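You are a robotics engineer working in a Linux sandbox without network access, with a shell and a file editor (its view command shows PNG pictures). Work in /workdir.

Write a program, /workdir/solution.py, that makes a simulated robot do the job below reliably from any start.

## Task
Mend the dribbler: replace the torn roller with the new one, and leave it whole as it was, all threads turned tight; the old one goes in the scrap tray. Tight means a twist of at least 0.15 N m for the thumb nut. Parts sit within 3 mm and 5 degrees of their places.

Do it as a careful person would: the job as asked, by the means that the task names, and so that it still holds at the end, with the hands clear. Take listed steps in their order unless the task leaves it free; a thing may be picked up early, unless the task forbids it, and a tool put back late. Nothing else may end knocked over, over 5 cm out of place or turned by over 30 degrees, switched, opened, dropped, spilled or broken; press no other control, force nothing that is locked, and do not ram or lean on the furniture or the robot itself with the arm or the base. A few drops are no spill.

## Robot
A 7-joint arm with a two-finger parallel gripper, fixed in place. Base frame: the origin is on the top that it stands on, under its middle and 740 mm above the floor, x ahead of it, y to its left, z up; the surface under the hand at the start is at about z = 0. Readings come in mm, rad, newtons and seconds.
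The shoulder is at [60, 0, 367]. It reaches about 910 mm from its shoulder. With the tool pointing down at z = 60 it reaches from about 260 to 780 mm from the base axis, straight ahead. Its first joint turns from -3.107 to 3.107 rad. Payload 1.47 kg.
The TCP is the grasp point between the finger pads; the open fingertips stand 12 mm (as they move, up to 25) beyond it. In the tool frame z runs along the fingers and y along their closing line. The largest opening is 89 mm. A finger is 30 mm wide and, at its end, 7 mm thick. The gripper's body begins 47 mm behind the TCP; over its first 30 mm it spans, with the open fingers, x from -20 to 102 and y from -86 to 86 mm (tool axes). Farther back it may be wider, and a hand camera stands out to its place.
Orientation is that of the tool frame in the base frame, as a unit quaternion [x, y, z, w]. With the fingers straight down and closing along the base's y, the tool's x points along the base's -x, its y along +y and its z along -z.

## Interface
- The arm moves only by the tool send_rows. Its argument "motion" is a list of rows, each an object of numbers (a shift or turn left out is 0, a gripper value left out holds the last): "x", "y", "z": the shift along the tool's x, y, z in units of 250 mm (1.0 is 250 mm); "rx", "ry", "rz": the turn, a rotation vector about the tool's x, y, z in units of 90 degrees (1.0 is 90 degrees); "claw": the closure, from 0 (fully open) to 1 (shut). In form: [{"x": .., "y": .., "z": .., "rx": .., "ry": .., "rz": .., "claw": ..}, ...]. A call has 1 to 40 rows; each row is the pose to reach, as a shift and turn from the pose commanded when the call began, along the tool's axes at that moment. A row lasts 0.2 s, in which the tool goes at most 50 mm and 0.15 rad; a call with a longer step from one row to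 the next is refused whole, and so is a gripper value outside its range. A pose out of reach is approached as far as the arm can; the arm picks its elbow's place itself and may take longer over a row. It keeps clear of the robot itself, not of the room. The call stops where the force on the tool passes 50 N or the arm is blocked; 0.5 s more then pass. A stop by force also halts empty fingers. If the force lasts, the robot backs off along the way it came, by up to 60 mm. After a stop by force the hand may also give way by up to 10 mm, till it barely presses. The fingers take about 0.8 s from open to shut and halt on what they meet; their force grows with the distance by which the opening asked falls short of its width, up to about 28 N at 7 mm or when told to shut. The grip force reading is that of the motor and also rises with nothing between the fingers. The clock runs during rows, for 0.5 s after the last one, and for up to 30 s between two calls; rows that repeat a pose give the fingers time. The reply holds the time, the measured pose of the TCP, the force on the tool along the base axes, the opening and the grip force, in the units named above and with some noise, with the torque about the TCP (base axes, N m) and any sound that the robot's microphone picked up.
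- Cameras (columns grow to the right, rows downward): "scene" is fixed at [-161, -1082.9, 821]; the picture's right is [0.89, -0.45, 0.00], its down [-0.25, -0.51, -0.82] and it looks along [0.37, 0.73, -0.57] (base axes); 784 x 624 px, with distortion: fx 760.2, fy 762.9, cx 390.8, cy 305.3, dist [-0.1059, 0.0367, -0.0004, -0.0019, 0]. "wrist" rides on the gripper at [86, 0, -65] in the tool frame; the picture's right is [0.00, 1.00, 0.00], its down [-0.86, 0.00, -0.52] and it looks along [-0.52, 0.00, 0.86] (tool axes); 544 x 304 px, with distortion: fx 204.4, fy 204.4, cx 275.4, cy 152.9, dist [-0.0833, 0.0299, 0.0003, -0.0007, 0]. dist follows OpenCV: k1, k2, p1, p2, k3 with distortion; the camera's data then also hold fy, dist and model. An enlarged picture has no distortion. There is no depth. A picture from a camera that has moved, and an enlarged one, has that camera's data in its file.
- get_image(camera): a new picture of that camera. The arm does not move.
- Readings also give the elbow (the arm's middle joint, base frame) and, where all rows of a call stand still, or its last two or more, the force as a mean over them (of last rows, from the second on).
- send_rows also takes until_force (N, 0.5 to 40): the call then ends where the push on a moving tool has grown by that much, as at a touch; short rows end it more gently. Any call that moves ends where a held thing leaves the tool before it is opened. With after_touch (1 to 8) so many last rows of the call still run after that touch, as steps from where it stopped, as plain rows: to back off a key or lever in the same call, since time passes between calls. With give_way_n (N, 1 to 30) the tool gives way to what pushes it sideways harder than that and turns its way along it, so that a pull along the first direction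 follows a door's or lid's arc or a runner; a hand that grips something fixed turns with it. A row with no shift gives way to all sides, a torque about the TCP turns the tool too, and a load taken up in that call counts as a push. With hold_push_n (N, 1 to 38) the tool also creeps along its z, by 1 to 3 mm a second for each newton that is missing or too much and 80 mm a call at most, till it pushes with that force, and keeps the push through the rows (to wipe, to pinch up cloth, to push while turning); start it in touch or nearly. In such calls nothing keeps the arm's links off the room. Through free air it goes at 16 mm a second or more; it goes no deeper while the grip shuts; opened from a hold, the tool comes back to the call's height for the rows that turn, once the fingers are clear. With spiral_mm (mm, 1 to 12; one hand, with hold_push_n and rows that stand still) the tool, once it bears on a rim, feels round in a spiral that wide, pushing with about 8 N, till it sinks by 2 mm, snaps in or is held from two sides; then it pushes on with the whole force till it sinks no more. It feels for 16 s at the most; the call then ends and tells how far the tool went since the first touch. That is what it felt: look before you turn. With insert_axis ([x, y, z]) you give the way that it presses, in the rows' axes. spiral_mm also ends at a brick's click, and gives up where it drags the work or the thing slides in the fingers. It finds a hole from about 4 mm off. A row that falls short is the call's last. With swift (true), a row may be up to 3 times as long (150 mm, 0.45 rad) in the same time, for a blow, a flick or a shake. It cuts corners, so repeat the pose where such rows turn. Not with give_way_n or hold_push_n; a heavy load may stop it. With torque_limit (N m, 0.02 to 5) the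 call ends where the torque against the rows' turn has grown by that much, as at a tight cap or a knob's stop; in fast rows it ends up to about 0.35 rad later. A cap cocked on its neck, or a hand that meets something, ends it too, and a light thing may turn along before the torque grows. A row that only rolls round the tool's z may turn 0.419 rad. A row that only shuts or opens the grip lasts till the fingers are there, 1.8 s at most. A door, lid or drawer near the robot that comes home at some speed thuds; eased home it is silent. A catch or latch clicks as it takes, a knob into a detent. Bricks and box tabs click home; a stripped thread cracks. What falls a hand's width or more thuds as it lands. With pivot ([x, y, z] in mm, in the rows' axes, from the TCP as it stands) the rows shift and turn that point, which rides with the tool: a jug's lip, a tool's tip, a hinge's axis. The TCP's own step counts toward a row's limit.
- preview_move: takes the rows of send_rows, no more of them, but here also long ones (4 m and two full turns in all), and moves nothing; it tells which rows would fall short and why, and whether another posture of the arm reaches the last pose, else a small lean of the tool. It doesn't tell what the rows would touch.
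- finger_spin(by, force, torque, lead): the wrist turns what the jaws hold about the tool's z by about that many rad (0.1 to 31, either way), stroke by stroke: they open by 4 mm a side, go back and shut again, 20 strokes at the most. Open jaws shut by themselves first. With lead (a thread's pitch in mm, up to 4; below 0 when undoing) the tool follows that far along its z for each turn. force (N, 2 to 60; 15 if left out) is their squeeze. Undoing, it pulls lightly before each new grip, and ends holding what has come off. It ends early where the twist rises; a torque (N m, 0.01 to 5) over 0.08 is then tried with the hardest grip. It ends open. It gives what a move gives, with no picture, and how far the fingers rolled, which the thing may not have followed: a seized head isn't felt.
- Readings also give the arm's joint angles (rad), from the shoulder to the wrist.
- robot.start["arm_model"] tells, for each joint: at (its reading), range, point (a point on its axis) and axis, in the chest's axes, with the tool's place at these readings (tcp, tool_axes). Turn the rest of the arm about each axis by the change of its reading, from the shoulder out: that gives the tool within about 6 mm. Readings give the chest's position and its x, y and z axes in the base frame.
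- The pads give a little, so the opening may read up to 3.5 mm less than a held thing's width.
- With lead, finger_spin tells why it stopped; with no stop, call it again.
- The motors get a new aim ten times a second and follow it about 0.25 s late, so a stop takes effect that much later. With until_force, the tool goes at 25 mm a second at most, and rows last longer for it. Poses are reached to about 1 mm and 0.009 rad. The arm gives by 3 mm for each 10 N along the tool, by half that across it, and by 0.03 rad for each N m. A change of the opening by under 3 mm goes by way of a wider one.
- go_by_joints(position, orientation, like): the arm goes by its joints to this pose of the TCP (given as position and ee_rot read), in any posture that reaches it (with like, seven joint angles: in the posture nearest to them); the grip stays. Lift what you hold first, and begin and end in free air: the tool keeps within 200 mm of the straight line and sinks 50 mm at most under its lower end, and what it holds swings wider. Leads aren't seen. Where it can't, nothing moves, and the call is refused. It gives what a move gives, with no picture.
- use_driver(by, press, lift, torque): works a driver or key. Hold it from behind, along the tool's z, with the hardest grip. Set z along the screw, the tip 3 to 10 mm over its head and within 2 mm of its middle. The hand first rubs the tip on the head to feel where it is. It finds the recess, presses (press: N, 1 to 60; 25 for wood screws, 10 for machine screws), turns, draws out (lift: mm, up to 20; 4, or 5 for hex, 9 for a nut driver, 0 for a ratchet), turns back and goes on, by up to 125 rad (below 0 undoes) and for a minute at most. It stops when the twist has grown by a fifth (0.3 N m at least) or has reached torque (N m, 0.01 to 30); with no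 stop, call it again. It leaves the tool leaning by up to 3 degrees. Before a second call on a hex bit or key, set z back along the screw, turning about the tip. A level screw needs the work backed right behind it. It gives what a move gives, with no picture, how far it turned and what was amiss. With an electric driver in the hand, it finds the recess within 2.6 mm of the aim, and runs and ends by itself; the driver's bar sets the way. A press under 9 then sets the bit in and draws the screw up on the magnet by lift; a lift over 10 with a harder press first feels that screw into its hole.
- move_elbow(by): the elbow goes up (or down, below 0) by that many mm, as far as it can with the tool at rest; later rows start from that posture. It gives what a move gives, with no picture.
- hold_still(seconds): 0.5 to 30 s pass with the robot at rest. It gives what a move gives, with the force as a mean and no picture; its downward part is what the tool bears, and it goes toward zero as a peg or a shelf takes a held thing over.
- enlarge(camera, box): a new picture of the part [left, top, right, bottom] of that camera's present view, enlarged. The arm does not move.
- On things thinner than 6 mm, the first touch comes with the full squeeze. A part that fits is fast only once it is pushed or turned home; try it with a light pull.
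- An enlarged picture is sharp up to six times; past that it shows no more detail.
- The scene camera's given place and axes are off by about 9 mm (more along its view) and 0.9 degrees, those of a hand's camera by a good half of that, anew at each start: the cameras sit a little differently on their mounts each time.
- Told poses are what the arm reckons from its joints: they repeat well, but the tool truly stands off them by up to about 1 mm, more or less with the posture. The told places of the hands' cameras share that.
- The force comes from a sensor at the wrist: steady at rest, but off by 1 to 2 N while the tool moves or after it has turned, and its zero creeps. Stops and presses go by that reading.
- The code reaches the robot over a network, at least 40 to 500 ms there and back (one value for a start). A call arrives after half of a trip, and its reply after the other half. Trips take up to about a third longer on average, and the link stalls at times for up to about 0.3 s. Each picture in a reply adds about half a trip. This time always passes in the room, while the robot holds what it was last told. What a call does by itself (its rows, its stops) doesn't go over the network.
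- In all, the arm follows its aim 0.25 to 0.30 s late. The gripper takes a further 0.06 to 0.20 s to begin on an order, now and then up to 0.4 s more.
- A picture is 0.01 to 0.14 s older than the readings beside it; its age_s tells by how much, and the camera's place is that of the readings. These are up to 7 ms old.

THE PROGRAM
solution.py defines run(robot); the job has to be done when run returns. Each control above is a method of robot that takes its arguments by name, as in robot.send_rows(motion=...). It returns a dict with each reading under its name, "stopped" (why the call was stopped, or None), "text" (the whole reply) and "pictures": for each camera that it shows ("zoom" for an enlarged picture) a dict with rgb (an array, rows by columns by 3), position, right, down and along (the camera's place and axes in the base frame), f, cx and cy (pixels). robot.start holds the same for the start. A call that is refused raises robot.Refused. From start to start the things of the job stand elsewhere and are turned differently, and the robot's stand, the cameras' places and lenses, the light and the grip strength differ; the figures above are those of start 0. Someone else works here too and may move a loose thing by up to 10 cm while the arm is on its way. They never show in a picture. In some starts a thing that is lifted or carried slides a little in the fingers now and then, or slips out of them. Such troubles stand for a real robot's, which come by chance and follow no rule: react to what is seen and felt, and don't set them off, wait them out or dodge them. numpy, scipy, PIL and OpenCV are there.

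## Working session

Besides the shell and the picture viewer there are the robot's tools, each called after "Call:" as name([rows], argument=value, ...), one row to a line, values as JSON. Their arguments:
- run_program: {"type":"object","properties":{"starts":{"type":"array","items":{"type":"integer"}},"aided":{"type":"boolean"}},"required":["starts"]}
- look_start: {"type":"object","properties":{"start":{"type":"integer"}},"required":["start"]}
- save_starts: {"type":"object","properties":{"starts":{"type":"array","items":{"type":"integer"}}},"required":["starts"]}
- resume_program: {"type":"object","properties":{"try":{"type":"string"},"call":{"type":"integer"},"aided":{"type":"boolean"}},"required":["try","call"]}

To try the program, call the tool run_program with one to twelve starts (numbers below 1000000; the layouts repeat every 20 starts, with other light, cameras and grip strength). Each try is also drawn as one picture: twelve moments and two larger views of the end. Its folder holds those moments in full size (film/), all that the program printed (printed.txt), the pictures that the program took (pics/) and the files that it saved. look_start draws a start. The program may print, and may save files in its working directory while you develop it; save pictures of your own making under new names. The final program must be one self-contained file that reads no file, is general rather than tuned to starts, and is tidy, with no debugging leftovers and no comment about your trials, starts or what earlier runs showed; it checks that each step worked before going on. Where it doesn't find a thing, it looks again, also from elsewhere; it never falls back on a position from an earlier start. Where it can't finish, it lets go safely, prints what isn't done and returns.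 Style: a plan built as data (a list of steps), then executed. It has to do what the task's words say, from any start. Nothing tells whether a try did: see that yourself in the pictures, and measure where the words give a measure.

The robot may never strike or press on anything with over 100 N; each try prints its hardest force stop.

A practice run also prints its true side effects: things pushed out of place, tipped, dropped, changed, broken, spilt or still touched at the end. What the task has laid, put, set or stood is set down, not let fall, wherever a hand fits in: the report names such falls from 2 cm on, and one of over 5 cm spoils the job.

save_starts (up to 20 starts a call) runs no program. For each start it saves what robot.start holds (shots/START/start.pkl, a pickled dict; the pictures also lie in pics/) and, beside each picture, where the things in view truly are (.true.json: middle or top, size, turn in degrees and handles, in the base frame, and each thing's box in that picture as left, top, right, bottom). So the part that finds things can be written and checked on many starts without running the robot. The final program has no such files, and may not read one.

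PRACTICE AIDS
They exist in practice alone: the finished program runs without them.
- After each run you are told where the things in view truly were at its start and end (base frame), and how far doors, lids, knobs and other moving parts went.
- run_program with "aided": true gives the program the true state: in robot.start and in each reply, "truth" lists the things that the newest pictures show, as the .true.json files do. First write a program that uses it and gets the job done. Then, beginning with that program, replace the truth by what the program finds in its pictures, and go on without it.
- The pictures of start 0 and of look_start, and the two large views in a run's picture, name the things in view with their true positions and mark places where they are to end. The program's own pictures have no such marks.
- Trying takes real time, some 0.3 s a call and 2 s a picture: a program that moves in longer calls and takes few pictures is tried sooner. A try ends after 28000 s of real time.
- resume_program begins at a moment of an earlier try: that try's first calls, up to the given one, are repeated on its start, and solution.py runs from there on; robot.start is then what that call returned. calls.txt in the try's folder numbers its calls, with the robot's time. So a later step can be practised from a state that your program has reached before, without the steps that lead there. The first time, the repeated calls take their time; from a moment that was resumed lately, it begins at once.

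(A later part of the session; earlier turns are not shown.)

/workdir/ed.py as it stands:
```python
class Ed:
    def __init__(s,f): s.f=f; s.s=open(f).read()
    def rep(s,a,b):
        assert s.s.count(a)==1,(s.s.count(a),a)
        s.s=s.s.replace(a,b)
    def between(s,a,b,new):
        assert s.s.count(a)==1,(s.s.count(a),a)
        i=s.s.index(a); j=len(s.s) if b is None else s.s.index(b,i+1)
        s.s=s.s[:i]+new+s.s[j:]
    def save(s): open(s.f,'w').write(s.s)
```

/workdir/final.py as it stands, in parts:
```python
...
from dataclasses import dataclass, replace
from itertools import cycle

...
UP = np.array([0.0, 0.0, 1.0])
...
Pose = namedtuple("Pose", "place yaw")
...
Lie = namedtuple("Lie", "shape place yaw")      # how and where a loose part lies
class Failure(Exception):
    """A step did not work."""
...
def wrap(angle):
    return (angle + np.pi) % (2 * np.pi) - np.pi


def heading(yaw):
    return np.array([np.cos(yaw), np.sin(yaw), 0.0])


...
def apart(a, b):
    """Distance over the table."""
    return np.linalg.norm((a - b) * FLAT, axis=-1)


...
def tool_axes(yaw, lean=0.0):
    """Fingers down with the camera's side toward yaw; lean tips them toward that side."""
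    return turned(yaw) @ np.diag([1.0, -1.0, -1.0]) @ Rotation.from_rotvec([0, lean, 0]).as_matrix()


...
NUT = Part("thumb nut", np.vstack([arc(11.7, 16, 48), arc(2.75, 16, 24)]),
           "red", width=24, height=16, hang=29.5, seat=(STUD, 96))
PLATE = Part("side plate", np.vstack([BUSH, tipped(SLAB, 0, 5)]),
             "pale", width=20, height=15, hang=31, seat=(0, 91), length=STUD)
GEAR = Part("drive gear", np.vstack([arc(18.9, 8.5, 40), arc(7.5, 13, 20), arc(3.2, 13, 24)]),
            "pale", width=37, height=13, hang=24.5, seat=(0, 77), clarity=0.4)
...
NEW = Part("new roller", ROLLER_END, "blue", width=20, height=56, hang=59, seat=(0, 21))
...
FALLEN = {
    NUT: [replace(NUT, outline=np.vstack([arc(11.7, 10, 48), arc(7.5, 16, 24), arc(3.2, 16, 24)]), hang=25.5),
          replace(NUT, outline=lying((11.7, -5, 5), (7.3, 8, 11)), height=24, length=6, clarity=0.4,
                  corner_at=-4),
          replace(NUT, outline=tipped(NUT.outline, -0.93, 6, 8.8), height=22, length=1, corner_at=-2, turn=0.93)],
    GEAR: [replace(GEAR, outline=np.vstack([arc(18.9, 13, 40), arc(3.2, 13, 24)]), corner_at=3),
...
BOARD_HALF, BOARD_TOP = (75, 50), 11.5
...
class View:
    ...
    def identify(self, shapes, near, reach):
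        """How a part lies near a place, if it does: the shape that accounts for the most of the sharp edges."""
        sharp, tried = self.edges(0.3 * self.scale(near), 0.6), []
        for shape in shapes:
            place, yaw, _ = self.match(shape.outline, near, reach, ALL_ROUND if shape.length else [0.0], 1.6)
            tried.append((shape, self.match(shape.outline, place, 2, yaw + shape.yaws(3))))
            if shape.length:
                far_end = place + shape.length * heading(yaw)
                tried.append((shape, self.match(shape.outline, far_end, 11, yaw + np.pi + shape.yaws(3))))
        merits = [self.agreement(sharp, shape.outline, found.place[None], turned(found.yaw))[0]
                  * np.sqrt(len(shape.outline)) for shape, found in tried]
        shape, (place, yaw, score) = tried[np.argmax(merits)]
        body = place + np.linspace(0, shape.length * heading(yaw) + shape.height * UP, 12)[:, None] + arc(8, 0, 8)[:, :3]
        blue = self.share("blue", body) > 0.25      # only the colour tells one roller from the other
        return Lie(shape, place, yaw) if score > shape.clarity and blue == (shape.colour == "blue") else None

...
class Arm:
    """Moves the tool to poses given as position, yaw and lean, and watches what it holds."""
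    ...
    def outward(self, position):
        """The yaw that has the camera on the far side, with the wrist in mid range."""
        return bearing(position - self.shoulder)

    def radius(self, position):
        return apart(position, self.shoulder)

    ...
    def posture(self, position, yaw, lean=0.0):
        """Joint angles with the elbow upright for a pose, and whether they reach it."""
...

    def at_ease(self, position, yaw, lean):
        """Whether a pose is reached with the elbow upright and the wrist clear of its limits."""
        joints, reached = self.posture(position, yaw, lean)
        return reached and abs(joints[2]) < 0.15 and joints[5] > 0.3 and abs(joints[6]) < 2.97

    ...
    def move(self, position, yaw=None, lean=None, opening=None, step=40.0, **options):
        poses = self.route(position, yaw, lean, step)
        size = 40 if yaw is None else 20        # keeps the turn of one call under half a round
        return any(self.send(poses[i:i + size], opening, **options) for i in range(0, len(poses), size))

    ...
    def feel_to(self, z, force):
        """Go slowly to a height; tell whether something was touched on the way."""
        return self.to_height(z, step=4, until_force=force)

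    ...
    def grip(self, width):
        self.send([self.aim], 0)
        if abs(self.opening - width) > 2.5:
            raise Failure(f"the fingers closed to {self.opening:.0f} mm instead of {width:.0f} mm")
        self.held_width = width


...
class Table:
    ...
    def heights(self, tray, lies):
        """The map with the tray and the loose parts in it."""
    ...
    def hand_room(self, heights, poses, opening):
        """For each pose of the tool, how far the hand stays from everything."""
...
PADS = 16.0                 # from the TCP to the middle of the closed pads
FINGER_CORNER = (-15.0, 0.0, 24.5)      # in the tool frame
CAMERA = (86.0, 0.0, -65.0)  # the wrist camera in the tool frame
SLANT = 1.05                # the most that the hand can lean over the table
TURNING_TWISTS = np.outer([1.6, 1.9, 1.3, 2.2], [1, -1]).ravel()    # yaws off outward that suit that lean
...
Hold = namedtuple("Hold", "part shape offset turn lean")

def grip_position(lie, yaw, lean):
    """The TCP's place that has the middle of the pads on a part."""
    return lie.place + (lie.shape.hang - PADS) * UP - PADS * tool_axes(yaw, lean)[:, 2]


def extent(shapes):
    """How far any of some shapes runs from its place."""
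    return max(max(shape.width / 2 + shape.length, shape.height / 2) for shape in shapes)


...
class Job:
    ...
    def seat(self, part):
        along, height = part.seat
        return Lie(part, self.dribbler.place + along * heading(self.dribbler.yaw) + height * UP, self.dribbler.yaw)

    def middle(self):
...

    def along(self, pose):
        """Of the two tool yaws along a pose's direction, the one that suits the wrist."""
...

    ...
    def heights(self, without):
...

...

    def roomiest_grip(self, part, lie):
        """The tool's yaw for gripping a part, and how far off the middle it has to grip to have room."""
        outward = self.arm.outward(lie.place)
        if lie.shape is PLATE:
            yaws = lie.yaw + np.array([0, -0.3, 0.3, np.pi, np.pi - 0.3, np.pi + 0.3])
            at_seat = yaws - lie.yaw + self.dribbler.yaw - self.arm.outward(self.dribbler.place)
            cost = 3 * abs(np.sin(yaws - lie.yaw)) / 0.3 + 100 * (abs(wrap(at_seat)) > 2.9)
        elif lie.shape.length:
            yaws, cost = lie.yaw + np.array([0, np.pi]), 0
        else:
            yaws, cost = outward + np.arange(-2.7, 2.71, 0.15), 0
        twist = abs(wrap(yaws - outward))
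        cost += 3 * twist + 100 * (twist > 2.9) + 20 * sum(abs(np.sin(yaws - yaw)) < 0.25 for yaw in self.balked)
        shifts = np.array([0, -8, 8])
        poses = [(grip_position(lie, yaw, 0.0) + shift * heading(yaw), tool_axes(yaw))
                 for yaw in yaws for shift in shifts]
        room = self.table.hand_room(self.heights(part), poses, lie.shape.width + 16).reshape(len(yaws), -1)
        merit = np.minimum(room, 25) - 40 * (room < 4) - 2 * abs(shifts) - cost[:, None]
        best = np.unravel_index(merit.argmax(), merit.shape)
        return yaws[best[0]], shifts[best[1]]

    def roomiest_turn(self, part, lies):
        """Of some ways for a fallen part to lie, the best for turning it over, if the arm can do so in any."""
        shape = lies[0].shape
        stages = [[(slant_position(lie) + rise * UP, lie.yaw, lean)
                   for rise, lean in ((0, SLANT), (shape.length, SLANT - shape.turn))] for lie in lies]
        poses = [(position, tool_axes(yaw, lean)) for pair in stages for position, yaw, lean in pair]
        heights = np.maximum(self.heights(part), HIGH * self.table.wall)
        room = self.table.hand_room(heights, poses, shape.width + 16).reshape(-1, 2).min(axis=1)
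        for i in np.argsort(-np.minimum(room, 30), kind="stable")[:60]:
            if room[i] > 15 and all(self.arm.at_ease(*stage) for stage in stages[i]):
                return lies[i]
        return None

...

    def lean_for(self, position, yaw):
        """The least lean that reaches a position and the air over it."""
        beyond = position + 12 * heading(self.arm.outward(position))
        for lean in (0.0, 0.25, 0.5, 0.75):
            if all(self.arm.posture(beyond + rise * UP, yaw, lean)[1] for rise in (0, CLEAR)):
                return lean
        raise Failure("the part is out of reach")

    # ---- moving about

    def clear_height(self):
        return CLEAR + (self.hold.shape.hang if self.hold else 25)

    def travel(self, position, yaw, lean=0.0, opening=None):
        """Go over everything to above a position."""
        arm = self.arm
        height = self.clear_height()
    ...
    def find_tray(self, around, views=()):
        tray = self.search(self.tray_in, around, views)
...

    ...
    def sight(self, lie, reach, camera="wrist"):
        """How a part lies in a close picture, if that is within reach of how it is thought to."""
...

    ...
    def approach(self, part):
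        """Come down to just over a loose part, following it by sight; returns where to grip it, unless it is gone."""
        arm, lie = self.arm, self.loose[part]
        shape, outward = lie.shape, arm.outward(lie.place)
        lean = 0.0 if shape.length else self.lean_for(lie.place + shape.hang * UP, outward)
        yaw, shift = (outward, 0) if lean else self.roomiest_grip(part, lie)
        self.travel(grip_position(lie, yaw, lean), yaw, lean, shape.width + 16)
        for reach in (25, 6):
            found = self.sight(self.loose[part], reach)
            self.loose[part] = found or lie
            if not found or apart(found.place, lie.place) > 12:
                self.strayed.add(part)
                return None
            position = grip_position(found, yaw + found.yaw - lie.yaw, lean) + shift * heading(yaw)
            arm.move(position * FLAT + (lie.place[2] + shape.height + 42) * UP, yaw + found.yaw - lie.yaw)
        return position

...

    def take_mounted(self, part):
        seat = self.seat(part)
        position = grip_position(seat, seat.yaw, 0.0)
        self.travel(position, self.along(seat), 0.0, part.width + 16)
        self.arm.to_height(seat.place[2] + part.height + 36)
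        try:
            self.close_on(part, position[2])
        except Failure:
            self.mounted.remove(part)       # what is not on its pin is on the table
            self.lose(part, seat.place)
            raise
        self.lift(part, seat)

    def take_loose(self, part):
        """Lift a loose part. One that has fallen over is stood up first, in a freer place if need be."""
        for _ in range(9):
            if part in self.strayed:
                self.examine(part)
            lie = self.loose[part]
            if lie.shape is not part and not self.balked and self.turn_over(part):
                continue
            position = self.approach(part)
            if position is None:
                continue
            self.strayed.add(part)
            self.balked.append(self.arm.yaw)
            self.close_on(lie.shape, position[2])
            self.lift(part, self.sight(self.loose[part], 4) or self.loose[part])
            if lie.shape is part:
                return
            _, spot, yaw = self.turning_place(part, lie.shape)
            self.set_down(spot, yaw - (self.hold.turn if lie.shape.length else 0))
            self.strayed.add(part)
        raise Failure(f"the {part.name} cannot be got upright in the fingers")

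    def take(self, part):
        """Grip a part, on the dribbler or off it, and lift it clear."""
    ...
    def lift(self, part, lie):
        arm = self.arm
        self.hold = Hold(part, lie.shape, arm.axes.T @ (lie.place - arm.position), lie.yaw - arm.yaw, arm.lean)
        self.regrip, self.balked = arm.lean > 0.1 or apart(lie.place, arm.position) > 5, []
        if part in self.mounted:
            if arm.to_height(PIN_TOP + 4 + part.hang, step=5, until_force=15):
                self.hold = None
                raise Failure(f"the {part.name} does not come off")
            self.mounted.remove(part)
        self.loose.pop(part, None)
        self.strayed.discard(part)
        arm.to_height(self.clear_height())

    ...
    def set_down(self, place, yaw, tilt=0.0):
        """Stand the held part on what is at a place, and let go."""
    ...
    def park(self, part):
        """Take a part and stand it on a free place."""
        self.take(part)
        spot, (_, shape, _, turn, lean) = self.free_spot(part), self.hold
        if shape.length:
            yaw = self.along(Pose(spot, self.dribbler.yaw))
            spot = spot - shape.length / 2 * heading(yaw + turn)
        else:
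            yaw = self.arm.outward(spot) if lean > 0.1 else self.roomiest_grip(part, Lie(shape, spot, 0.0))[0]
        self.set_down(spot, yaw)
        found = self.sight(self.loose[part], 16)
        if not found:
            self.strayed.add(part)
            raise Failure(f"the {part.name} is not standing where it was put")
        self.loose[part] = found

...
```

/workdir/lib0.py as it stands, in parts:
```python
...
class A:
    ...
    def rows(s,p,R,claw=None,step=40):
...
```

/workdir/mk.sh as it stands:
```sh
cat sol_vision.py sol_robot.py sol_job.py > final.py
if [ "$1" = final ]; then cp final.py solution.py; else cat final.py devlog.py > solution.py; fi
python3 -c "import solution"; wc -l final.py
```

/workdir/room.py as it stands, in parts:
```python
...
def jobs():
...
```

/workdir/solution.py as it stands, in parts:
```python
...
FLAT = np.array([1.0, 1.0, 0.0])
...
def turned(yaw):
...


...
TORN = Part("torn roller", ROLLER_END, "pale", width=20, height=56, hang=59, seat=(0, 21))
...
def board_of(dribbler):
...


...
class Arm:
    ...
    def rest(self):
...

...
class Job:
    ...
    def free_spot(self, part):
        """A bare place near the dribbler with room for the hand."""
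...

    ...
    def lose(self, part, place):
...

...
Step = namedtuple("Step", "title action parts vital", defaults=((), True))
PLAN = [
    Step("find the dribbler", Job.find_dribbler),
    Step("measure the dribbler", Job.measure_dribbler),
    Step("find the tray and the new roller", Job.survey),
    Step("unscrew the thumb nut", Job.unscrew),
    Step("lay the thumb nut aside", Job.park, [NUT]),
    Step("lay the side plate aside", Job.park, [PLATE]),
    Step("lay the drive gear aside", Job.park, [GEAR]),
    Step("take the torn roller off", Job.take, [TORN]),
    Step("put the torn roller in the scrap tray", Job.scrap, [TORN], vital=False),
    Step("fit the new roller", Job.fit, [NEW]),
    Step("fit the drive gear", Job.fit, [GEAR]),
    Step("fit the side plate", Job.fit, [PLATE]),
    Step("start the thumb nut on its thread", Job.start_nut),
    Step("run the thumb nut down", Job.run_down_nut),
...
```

View /tmp/m.png

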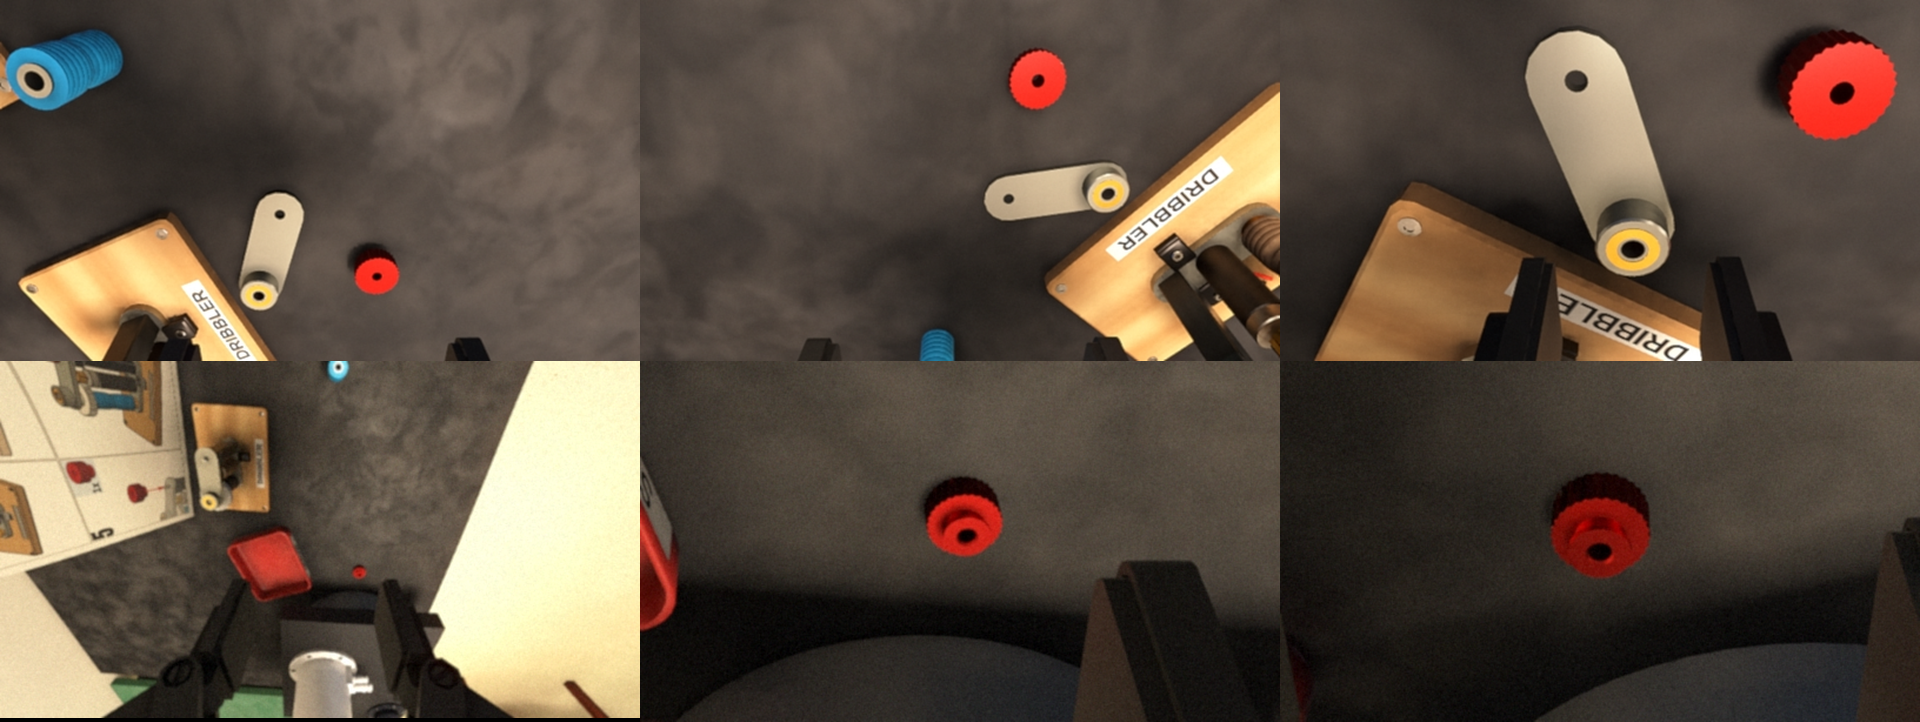

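```bash
cd /workdir; cat final.py > solution.py; cat >> solution.py <<'E'

def run(robot):
    arm=Arm(robot)
    def pv(poses):
        origin,axes=arm.aim; rows=[]
        for position,facing in poses:
            shift = axes.T @ (position - origin) / 250
            turn = Rotation.from_matrix(axes.T @ facing).as_rotvec() / (np.pi / 2)
            rows.append(dict(zip(("x", "y", "z", "rx", "ry", "rz"), map(float, np.r_[shift, turn]))))
        return robot.preview_move(motion=rows)
    p=np.array([6.,-165,0]); out=arm.outward(p)
    arm.move(arm.aim[0],out,0.)
    print(arm.shoulder,arm.radius(p),out)
    first=True
    for r in (150,174,200,225):
      for lean in (0,-0.3,-0.6):
        q=arm.shoulder+r*heading(out)
        res=[]
        for z in (155,28):
            rep=pv([(arm.aim[0],tool_axes(out,lean)),(q+155*UP,tool_axes(out,lean)),(q+z*UP,tool_axes(out,lean))])
            if first: print({k:(v if k!='pictures' else 0) for k,v in rep.items()}); first=False
            j,ok=arm.posture(q+z*UP,out,lean)
            res.append((rep['text'][:110],ok,np.round(j[[1,3,5]],2).tolist()))
        print(r,lean,res)
    print(arm.model['range'])
E
```

```text
(no output)
```

Call:
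resume_program(try="030_start510", call=118, aided=true)

```text
start 510: the program ran to its end; ended at 209 s after 25 calls; force stops 0; side effects: none; picture: runs/031_start510/film.png
truly, at the start (base frame, mm): new roller middle [82.0, -473.0, 28.0], turned -166.0 degrees; drive gear middle [220.0, -325.0, 84.0], turned -90.0 degrees; side plate middle [220.0, -349.0, 98.0], turned -90.0 degrees; thumb nut middle [220.0, -373.0, 104.0], turned -90.0 degrees; torn roller middle [220.0, -325.0, 49.0], turned -90.0 degrees; scrap tray top [167.0, -173.0, 4.0], turned -67.0 degrees; scrap tray middle [167.0, -173.0, 15.0], turned -67.0 degrees; leaflet middle [381.0, -471.0, 133.0], turned -94.0 degrees
truly, at the end (base frame, mm): new roller middle [82.0, -473.0, 28.0], turned -166.0 degrees; drive gear middle [220.0, -325.0, 84.0], turned -90.0 degrees; side plate middle [220.0, -349.0, 98.0], turned -90.0 degrees; thumb nut middle [6.0, -165.0, 8.0], turned 64.0 degrees; torn roller middle [220.0, -325.0, 49.0], turned -90.0 degrees; scrap tray top [167.0, -173.0, 4.0], turned -67.0 degrees; scrap tray middle [167.0, -173.0, 15.0], turned -67.0 degrees
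yaw': -67.0, 'tilt': 0, 'foot_top_z': [0.0, 30.0]}], 'pictures': 0}
150 0 [("would fall short: row 2, 3 (row 2: the arm would meet the robot's body; short by 53.0 mm and 0.0 rad; another ", np.False_, [-2.02, 3.16, 2.05]), ("would fall short: row 2, 3 (row 2: the arm would meet the robot's body; short by 53.0 mm and 0.0 rad; no clear", np.True_, [0.59, 3.16, -0.6])]
150 -0.3 [('every row is in reach', np.True_, [-0.58, 3.08, 0.94]), ("would fall short: row 3 (row 3: the arm would meet the robot's body; short by 98.0 mm and 0.0 rad; no clear po", np.True_, [0.26, 3.03, 0.15])]
150 -0.6 [('every row is in reach', np.True_, [-0.2, 2.84, 1.1]), ("would fall short: row 3 (row 3: the arm would meet the robot's body; short by 101.0 mm and 0.0 rad; another po", np.True_, [0.38, 2.79, 0.57])]
174 0 [("would fall short: row 2, 3 (row 2: the arm would meet the robot's body; short by 29.0 mm and 0.0 rad; another ", np.True_, [-1.47, 3.16, 1.46]), ("would fall short: row 2, 3 (row 2: the arm would meet the robot's body; short by 29.0 mm and 0.0 rad; another ", np.True_, [0.37, 3.16, -0.38])]
174 -0.3 [('every row is in reach', np.True_, [-0.46, 3.0, 0.9]), ('every row is in reach', np.True_, [0.28, 2.96, 0.2])]
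174 -0.6 [('every row is in reach', np.True_, [-0.12, 2.76, 1.1]), ("would fall short: row 3 (row 3: the arm would meet the robot's body; short by 83.0 mm and 0.0 rad; another pos", np.True_, [0.41, 2.71, 0.62])]
200 0 [("would fall short: row 2 (row 2: the arm would meet the robot's body; short by 3.0 mm and 0.0 rad; another post", np.True_, [-0.72, 3.16, 0.71]), ("would fall short: row 2, 3 (row 2: the arm would meet the robot's body; short by 3.0 mm and 0.0 rad; another p", np.True_, [0.34, 3.09, -0.29])]
200 -0.3 [('every row is in reach', np.True_, [-0.34, 2.92, 0.87]), ('every row is in reach', np.True_, [0.3, 2.88, 0.26])]
200 -0.6 [('every row is in reach', np.True_, [-0.04, 2.67, 1.11]), ('every row is in reach', np.True_, [0.44, 2.62, 0.68])]
225 0 [('every row is in reach', np.True_, [-0.53, 3.09, 0.58]), ('every row is in reach', np.True_, [0.34, 3.02, -0.22])]
225 -0.3 [('every row is in reach', np.True_, [-0.25, 2.84, 0.85]), ('every row is in reach', np.True_, [0.33, 2.8, 0.31])]
225 -0.6 [('every row is in reach', np.True_, [0.03, 2.58, 1.13]), ('every row is in reach', np.True_, [0.47, 2.54, 0.73])]
[[-3.05433  3.05433]
 [-2.02458  2.05949]
 [-3.05433  3.05433]
 [-0.05236  3.15905]
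 [-3.05433  3.05433]
 [-1.65806  3.10669]
 [-3.05433  3.05433]]
```

```bash
cd /workdir; cat > e18.py <<'E'
from ed import Ed
r=Ed('sol_robot.py')
r.rep('''    def at_ease(self''','''    def reaches(self, position, yaw, lean):
        """Whether a pose and the air over it are in reach, with the wrist clear of the robot's body."""
        if self.radius(position - 300 * tool_axes(yaw, lean)[:, 2]) < 255:
            return False
        beyond = position + 12 * heading(self.outward(position))
        return all(self.posture(beyond + rise * UP, yaw, lean)[1] for rise in (0, 130))

    def at_ease(self''')
r.save()
j=Ed('sol_job.py')
j.between('''def grip_position(lie''','''def extent(''','''def grip_position(lie, yaw, lean=0.0, shift=0.0):
    """The TCP's place that has the pads on a part and their lowest corners as deep as in an upright grip."""
    corner = FINGER_CORNER[2] * (np.cos(lean) - 1) - FINGER_CORNER[0] * abs(np.sin(lean))
    return lie.place + (lie.shape.hang + corner) * UP + (shift - PADS * np.sin(lean)) * heading(yaw)


''')
j.rep('''SLANT = 1.05 ''','''LEANS = (0.0, -0.3, 0.25, 0.5, 0.75)    # for gripping near, far or beside something tall
SLANT = 1.05 ''')
j.between('''    def roomiest_grip(self''','''    def roomiest_turn(self''','''    def suits_seat(self, shape, turn):
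        """Whether a part can be fitted from a grip in which it is turned so far from the tool."""
        twist = wrap(self.dribbler.yaw - turn - self.arm.outward(self.dribbler.place))
        return shape is not PLATE or (abs(np.sin(turn)) < 0.4 and abs(twist) < 2.9)

    def roomiest_grip(self, part, lie, leans=LEANS):
        """The tool's yaw and lean for gripping a part, and how far off the middle it has to grip to have room."""
        shape, outward = lie.shape, self.arm.outward(lie.place)
        count = 2 if shape.length and shape is not PLATE else 40
        yaws = (lie.yaw if shape.length else outward) + np.arange(count) * 2 * np.pi / count
        grips = [grip for grip in product(yaws, leans, (0, -8, 8)) if abs(wrap(grip[0] - outward)) < 2.9]

        def cost(yaw, lean, shift):
            awry = 10 * abs(np.sin(yaw - lie.yaw)) + 25 * (not self.suits_seat(shape, lie.yaw - yaw))
            return (3 * abs(wrap(yaw - outward)) + 2 * abs(shift) + 25 * bool(lean) + 20 * abs(lean)
                    + awry * (shape is PLATE) + 20 * sum(abs(np.sin(yaw - other)) < 0.25 for other in self.balked))

        poses = [(grip_position(lie, *grip), tool_axes(*grip[:2])) for grip in grips]
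        room = self.table.hand_room(self.heights(part), poses, shape.width + 16)
        for i in np.argsort([cost(*grip) for grip in grips] - np.minimum(room, 25) + 40 * (room < 4)):
            if self.arm.reaches(poses[i][0], *grips[i][:2]):
                return grips[i]
        raise Failure(f"the {part.name} is out of reach")

''')
j.between('''    def lean_for(self''','''    # ---- moving about''','')
j.between('''        shape, outward = lie.shape, arm.outward(lie.place)
        lean = 0.0 if''','''    def take_mounted(self''','''        yaw, lean, shift = self.roomiest_grip(part, lie)
        self.travel(grip_position(lie, yaw, lean, shift), yaw, lean, lie.shape.width + 16)
        for reach in (25, 6):
            found = self.sight(self.loose[part], reach)
            self.loose[part] = found or lie
            if not found or apart(found.place, lie.place) > 12:
                self.strayed.add(part)
                return None
            position = grip_position(found, yaw + found.yaw - lie.yaw, lean, shift)
            arm.move(position + (lie.shape.height - lie.shape.hang + 42) * UP, yaw + found.yaw - lie.yaw)
        return position

    def close_on(self, lie, level):
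        """Go down to a level, or as far as the board beside a part lets the fingers, and grip."""
        arm, shape = self.arm, lie.shape
        if arm.feel_to(level, 8) and arm.position[2] > level + 3:
            if arm.position[2] - level > BOARD_TOP + FINGER_CORNER[2] + 1.5 - shape.hang - lie.place[2]:
                raise Failure(f"the fingers met something on their way down to the {shape.name}")
            arm.shift(0.8 * UP)
        arm.grip(shape.width)

''')
j.rep('''        position = grip_position(seat, seat.yaw, 0.0)
''','''        position = grip_position(seat, seat.yaw)
''')
j.rep("self.close_on(part, position[2])","self.close_on(seat, position[2])")
j.rep("self.close_on(lie.shape, position[2])","self.close_on(lie, position[2])")
j.rep('''        self.hold = Hold(part, lie.shape, arm.axes.T @ (lie.place - arm.position), lie.yaw - arm.yaw, arm.lean)
        self.regrip, self.balked = arm.lean > 0.1 or apart(lie.place, arm.position) > 5, []
''','''        offset, turn = arm.axes.T @ (lie.place - arm.position), lie.yaw - arm.yaw
        self.hold, self.balked = Hold(part, lie.shape, offset, turn, arm.lean), []
        self.regrip = np.linalg.norm(offset - part.hang * UP) > 4.5 or not self.suits_seat(part, turn)
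''')
j.rep('''        if shape.length:
            yaw = self.along(Pose(spot, self.dribbler.yaw))
            spot = spot - shape.length / 2 * heading(yaw + turn)
        else:
            yaw = self.arm.outward(spot) if lean > 0.1 else self.roomiest_grip(part, Lie(shape, spot, 0.0))[0]
        self.set_down(spot, yaw)
''','''        if shape.length and abs(lean) < 0.1:
            yaw = self.along(Pose(spot, self.dribbler.yaw))
        else:
            yaw, _, _ = self.roomiest_grip(part, Lie(replace(shape, length=0), spot, 0.0), [lean])
        self.set_down(spot - shape.length / 2 * heading(yaw + turn), yaw)
''')
j.rep('''        self.take(part)
        self.find_tray(self.tray.place)
''','''        self.take(part)
        if abs(self.hold.lean) > 0.1:
            self.park(part)
            self.take(part)
        self.find_tray(self.tray.place)
''')
j.save()
v=Ed('sol_vision.py'); v.rep("from itertools import cycle","from itertools import cycle, product"); v.save()
E
python3 e18.py; sh mk.sh
cat > gripchk.py <<'E'
import time,numpy as np
from final import *
import room
for n,j in sorted(room.jobs(),key=lambda p:p[0]):
    out=[]; t=time.time()
    for p in (NEW,NUT,PLATE,GEAR):
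        l=j.loose[p]; g=j.roomiest_grip(p,l); out.append((round(j.arm.radius(l.place)),round(float(wrap(g[0]-j.arm.outward(l.place))),1),g[1],g[2]))
    print(n,out,'%.1fs'%(time.time()-t), j.suits_seat(PLATE,j.dribbler.yaw-j.along(j.seat(PLATE))))
    if n==10:
        for p,l in ((NUT,Lie(FALLEN[NUT][0],np.array([6.,-165,0]),0)),(NEW,Lie(NEW,np.array([60.,-770,0]),0)),(NEW,Lie(NEW,np.array([60.,-830,0]),0)),(NUT,Lie(NUT,j.middle()+[32,0,11.5],0))):
            t=time.time(); g=j.roomiest_grip(p,l); print('  ',l.place,round(float(wrap(g[0]-j.arm.outward(l.place))),1),g[1:],'%.1fs'%(time.time()-t))
    if n==2:
        l=Lie(PLATE,np.array([301.,-387,0]),np.radians(50)); g=j.roomiest_grip(PLATE,l); print('  plate',np.degrees(g[0]),g[1:])
E
python3 gripchk.py
```

```text
1424 final.py
0 [(470, -0.2, 0.0, 0), (308, 0.0, 0.0, 0), (368, -0.2, 0.0, 0), (343, 0.0, 0.0, 0)] 0.7s True
1 [(377, 0.9, 0.0, 0), (358, 0.0, 0.0, 0), (419, 0.0, 0.0, 0), (422, 0.0, 0.0, 0)] 0.6s True
2 [(341, 0.0, 0.0, 0), (504, 0.0, 0.0, 0), (453, -0.7, 0.0, 0), (587, 0.0, 0.0, 0)] 0.6s True
  plate 392.0 (-0.3, 0)
3 [(411, 0.0, 0.0, 0), (321, 0.0, 0.0, 0), (467, -0.3, 0.0, 0), (381, 0.5, 0.0, 0)] 0.6s True
4 [(437, -0.2, 0.0, 0), (291, 0.0, 0.0, 0), (351, -0.1, 0.0, 0), (331, 0.0, 0.0, 0)] 0.6s True
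5 [(415, -0.5, 0.0, 0), (472, 0.0, 0.0, 0), (541, -0.2, 0.0, 0), (346, -0.5, 0.0, 0)] 0.6s True
6 [(552, 0.0, 0.0, 0), (417, 0.0, 0.0, 0), (317, -0.3, 0.0, 0), (495, 0.2, 0.0, 0)] 0.6s True
7 [(318, 0.0, 0.0, 0), (460, 0.0, 0.0, 0), (522, -0.1, 0.0, 0), (385, 0.0, 0.0, 0)] 0.6s True
8 [(489, 0.0, 0.0, 0), (350, 0.0, 0.0, 0), (409, 0.0, 0.0, 0), (291, 0.0, 0.0, 0)] 0.6s True
9 [(759, 0.0, 0.25, 0), (467, 0.0, 0.0, 0), (529, -0.2, 0.0, 0), (389, 0.0, 0.0, 0)] 5.1s True
10 [(473, 0.0, 0.0, 0), (350, 0.0, 0.0, 0), (390, 0.1, 0.0, 0), (291, 0.0, 0.0, 0)] 0.6s True
   [   6. -165.    0.] 0.3 (-0.3, 0) 0.2s
   [  60. -770.    0.] 0.0 (0.25, 0) 3.5s
   [  60. -830.    0.] 0.0 (0.75, 0) 5.9s
   [ 252.  -349.    11.5] 1.1 (0.0, 0) 0.1s
11 [(599, 0.0, 0.0, 0), (460, 0.0, 0.0, 0), (424, -0.7, 0.0, 0), (542, 0.0, 0.0, 0)] 0.6s True
12 [(572, 0.0, 0.0, 0), (462, 0.0, 0.0, 0), (521, 0.1, 0.0, 0), (306, 0.5, 0.0, 0)] 0.6s True
13 [(556, -0.6, 0.0, 0), (417, 0.0, 0.0, 0), (479, -0.2, 0.0, 0), (428, -0.2, 0.0, 0)] 0.6s True
14 [(393, 0.0, 0.0, 0), (341, -0.2, 0.0, 0), (418, 0.2, 0.0, 0), (297, 0.0, 0.0, 0)] 0.6s True
15 [(491, -0.3, 0.0, 0), (410, 0.0, 0.0, 0), (471, -0.1, 0.0, 0), (400, -0.2, 0.0, 0)] 0.6s True
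16 [(606, 0.3, 0.0, 0), (410, 0.0, 0.0, 0), (471, -0.1, 0.0, 0), (329, 0.0, 0.0, 0)] 0.6s True
17 [(287, 0.0, 0.0, 0), (369, 0.0, 0.0, 0), (430, -0.2, 0.0, 0), (559, 0.0, 0.0, 0)] 0.6s True
18 [(341, 0.0, 0.0, 0), (423, 0.0, 0.0, 0), (493, -0.6, 0.0, 0), (291, 0.3, 0.0, 0)] 0.6s True
19 [(392, -1.7, 0.0, 0), (457, 0.0, 0.0, 0), (396, -0.0, 0.0, 0), (539, 0.0, 0.0, 0)] 0.6s True
```

```bash
cd /workdir; cat > devdrop.py <<'E'

# ---- test: let parts fall on purpose, then let the program cope
def true_of(job,part):
    job.arm.rest()
    return [(t['tilt'],[int(x) for x in (np.array(t['centre'])-board_of(job.dribbler).place)@turned(job.dribbler.yaw)]) for t in job.arm.robot.last['truth'] or [] if t['name']==part.name]
def drop(job,part):
    rng=np.random.default_rng(int(abs(job.dribbler.place[0])*1000)+job.arm.robot.n)
    a=job.arm; job.take(part); start=a.aim[0]
    goal=job.seat(part).place if apart(start,job.middle())>60 else job.tray.place if part is TORN else job.free_spot(part)
    goal=goal*FLAT+start[2]*UP; way=(goal-start)/np.linalg.norm(goal-start)
    a.move(start+rng.uniform(0.15,0.8)*(goal-start),a.outward(goal)+rng.uniform(-1,1),rng.uniform(-0.3,0.4))
    a.held_width=None
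    a.move(a.aim[0]+way*rng.uniform(30,100),opening=part.width+14,step=rng.uniform(15,35))
    a.move(a.aim[0],lean=0.)
    job.hold=None; job.lose(part,a.position)
    print('\nDROP',part.name.split()[0],'n',a.robot.n,true_of(job,part),end='; ')
_ex=Job.examine
def _e(s,part):
    _ex(s,part); l=s.loose[part]
    print('ex',([part]+FALLEN[part]).index(l.shape),[t[0] for t in true_of(s,part)],s.arm.robot.n,end='; ')
Job.examine=_e
def once(part):
    done=[]
    def f(job):
        if not done:
            done.append(1); drop(job,part)
    return Step('drop '+part.name,f)
def before(title,step): PLAN.insert([p[0] for p in PLAN].index(title),step)
before("lay the thumb nut aside",once(NUT))
before("lay the side plate aside",once(PLATE))
before("lay the drive gear aside",once(GEAR))
before("put the torn roller in the scrap tray",once(TORN))
before("fit the new roller",once(NEW))
before("fit the drive gear",once(GEAR))
before("fit the side plate",once(PLATE))
before("start the thumb nut on its thread",once(NUT))
E
sh mk.sh; cat devdrop.py >> solution.py; python3 -c "import solution"
```

```text
1424 final.py
```

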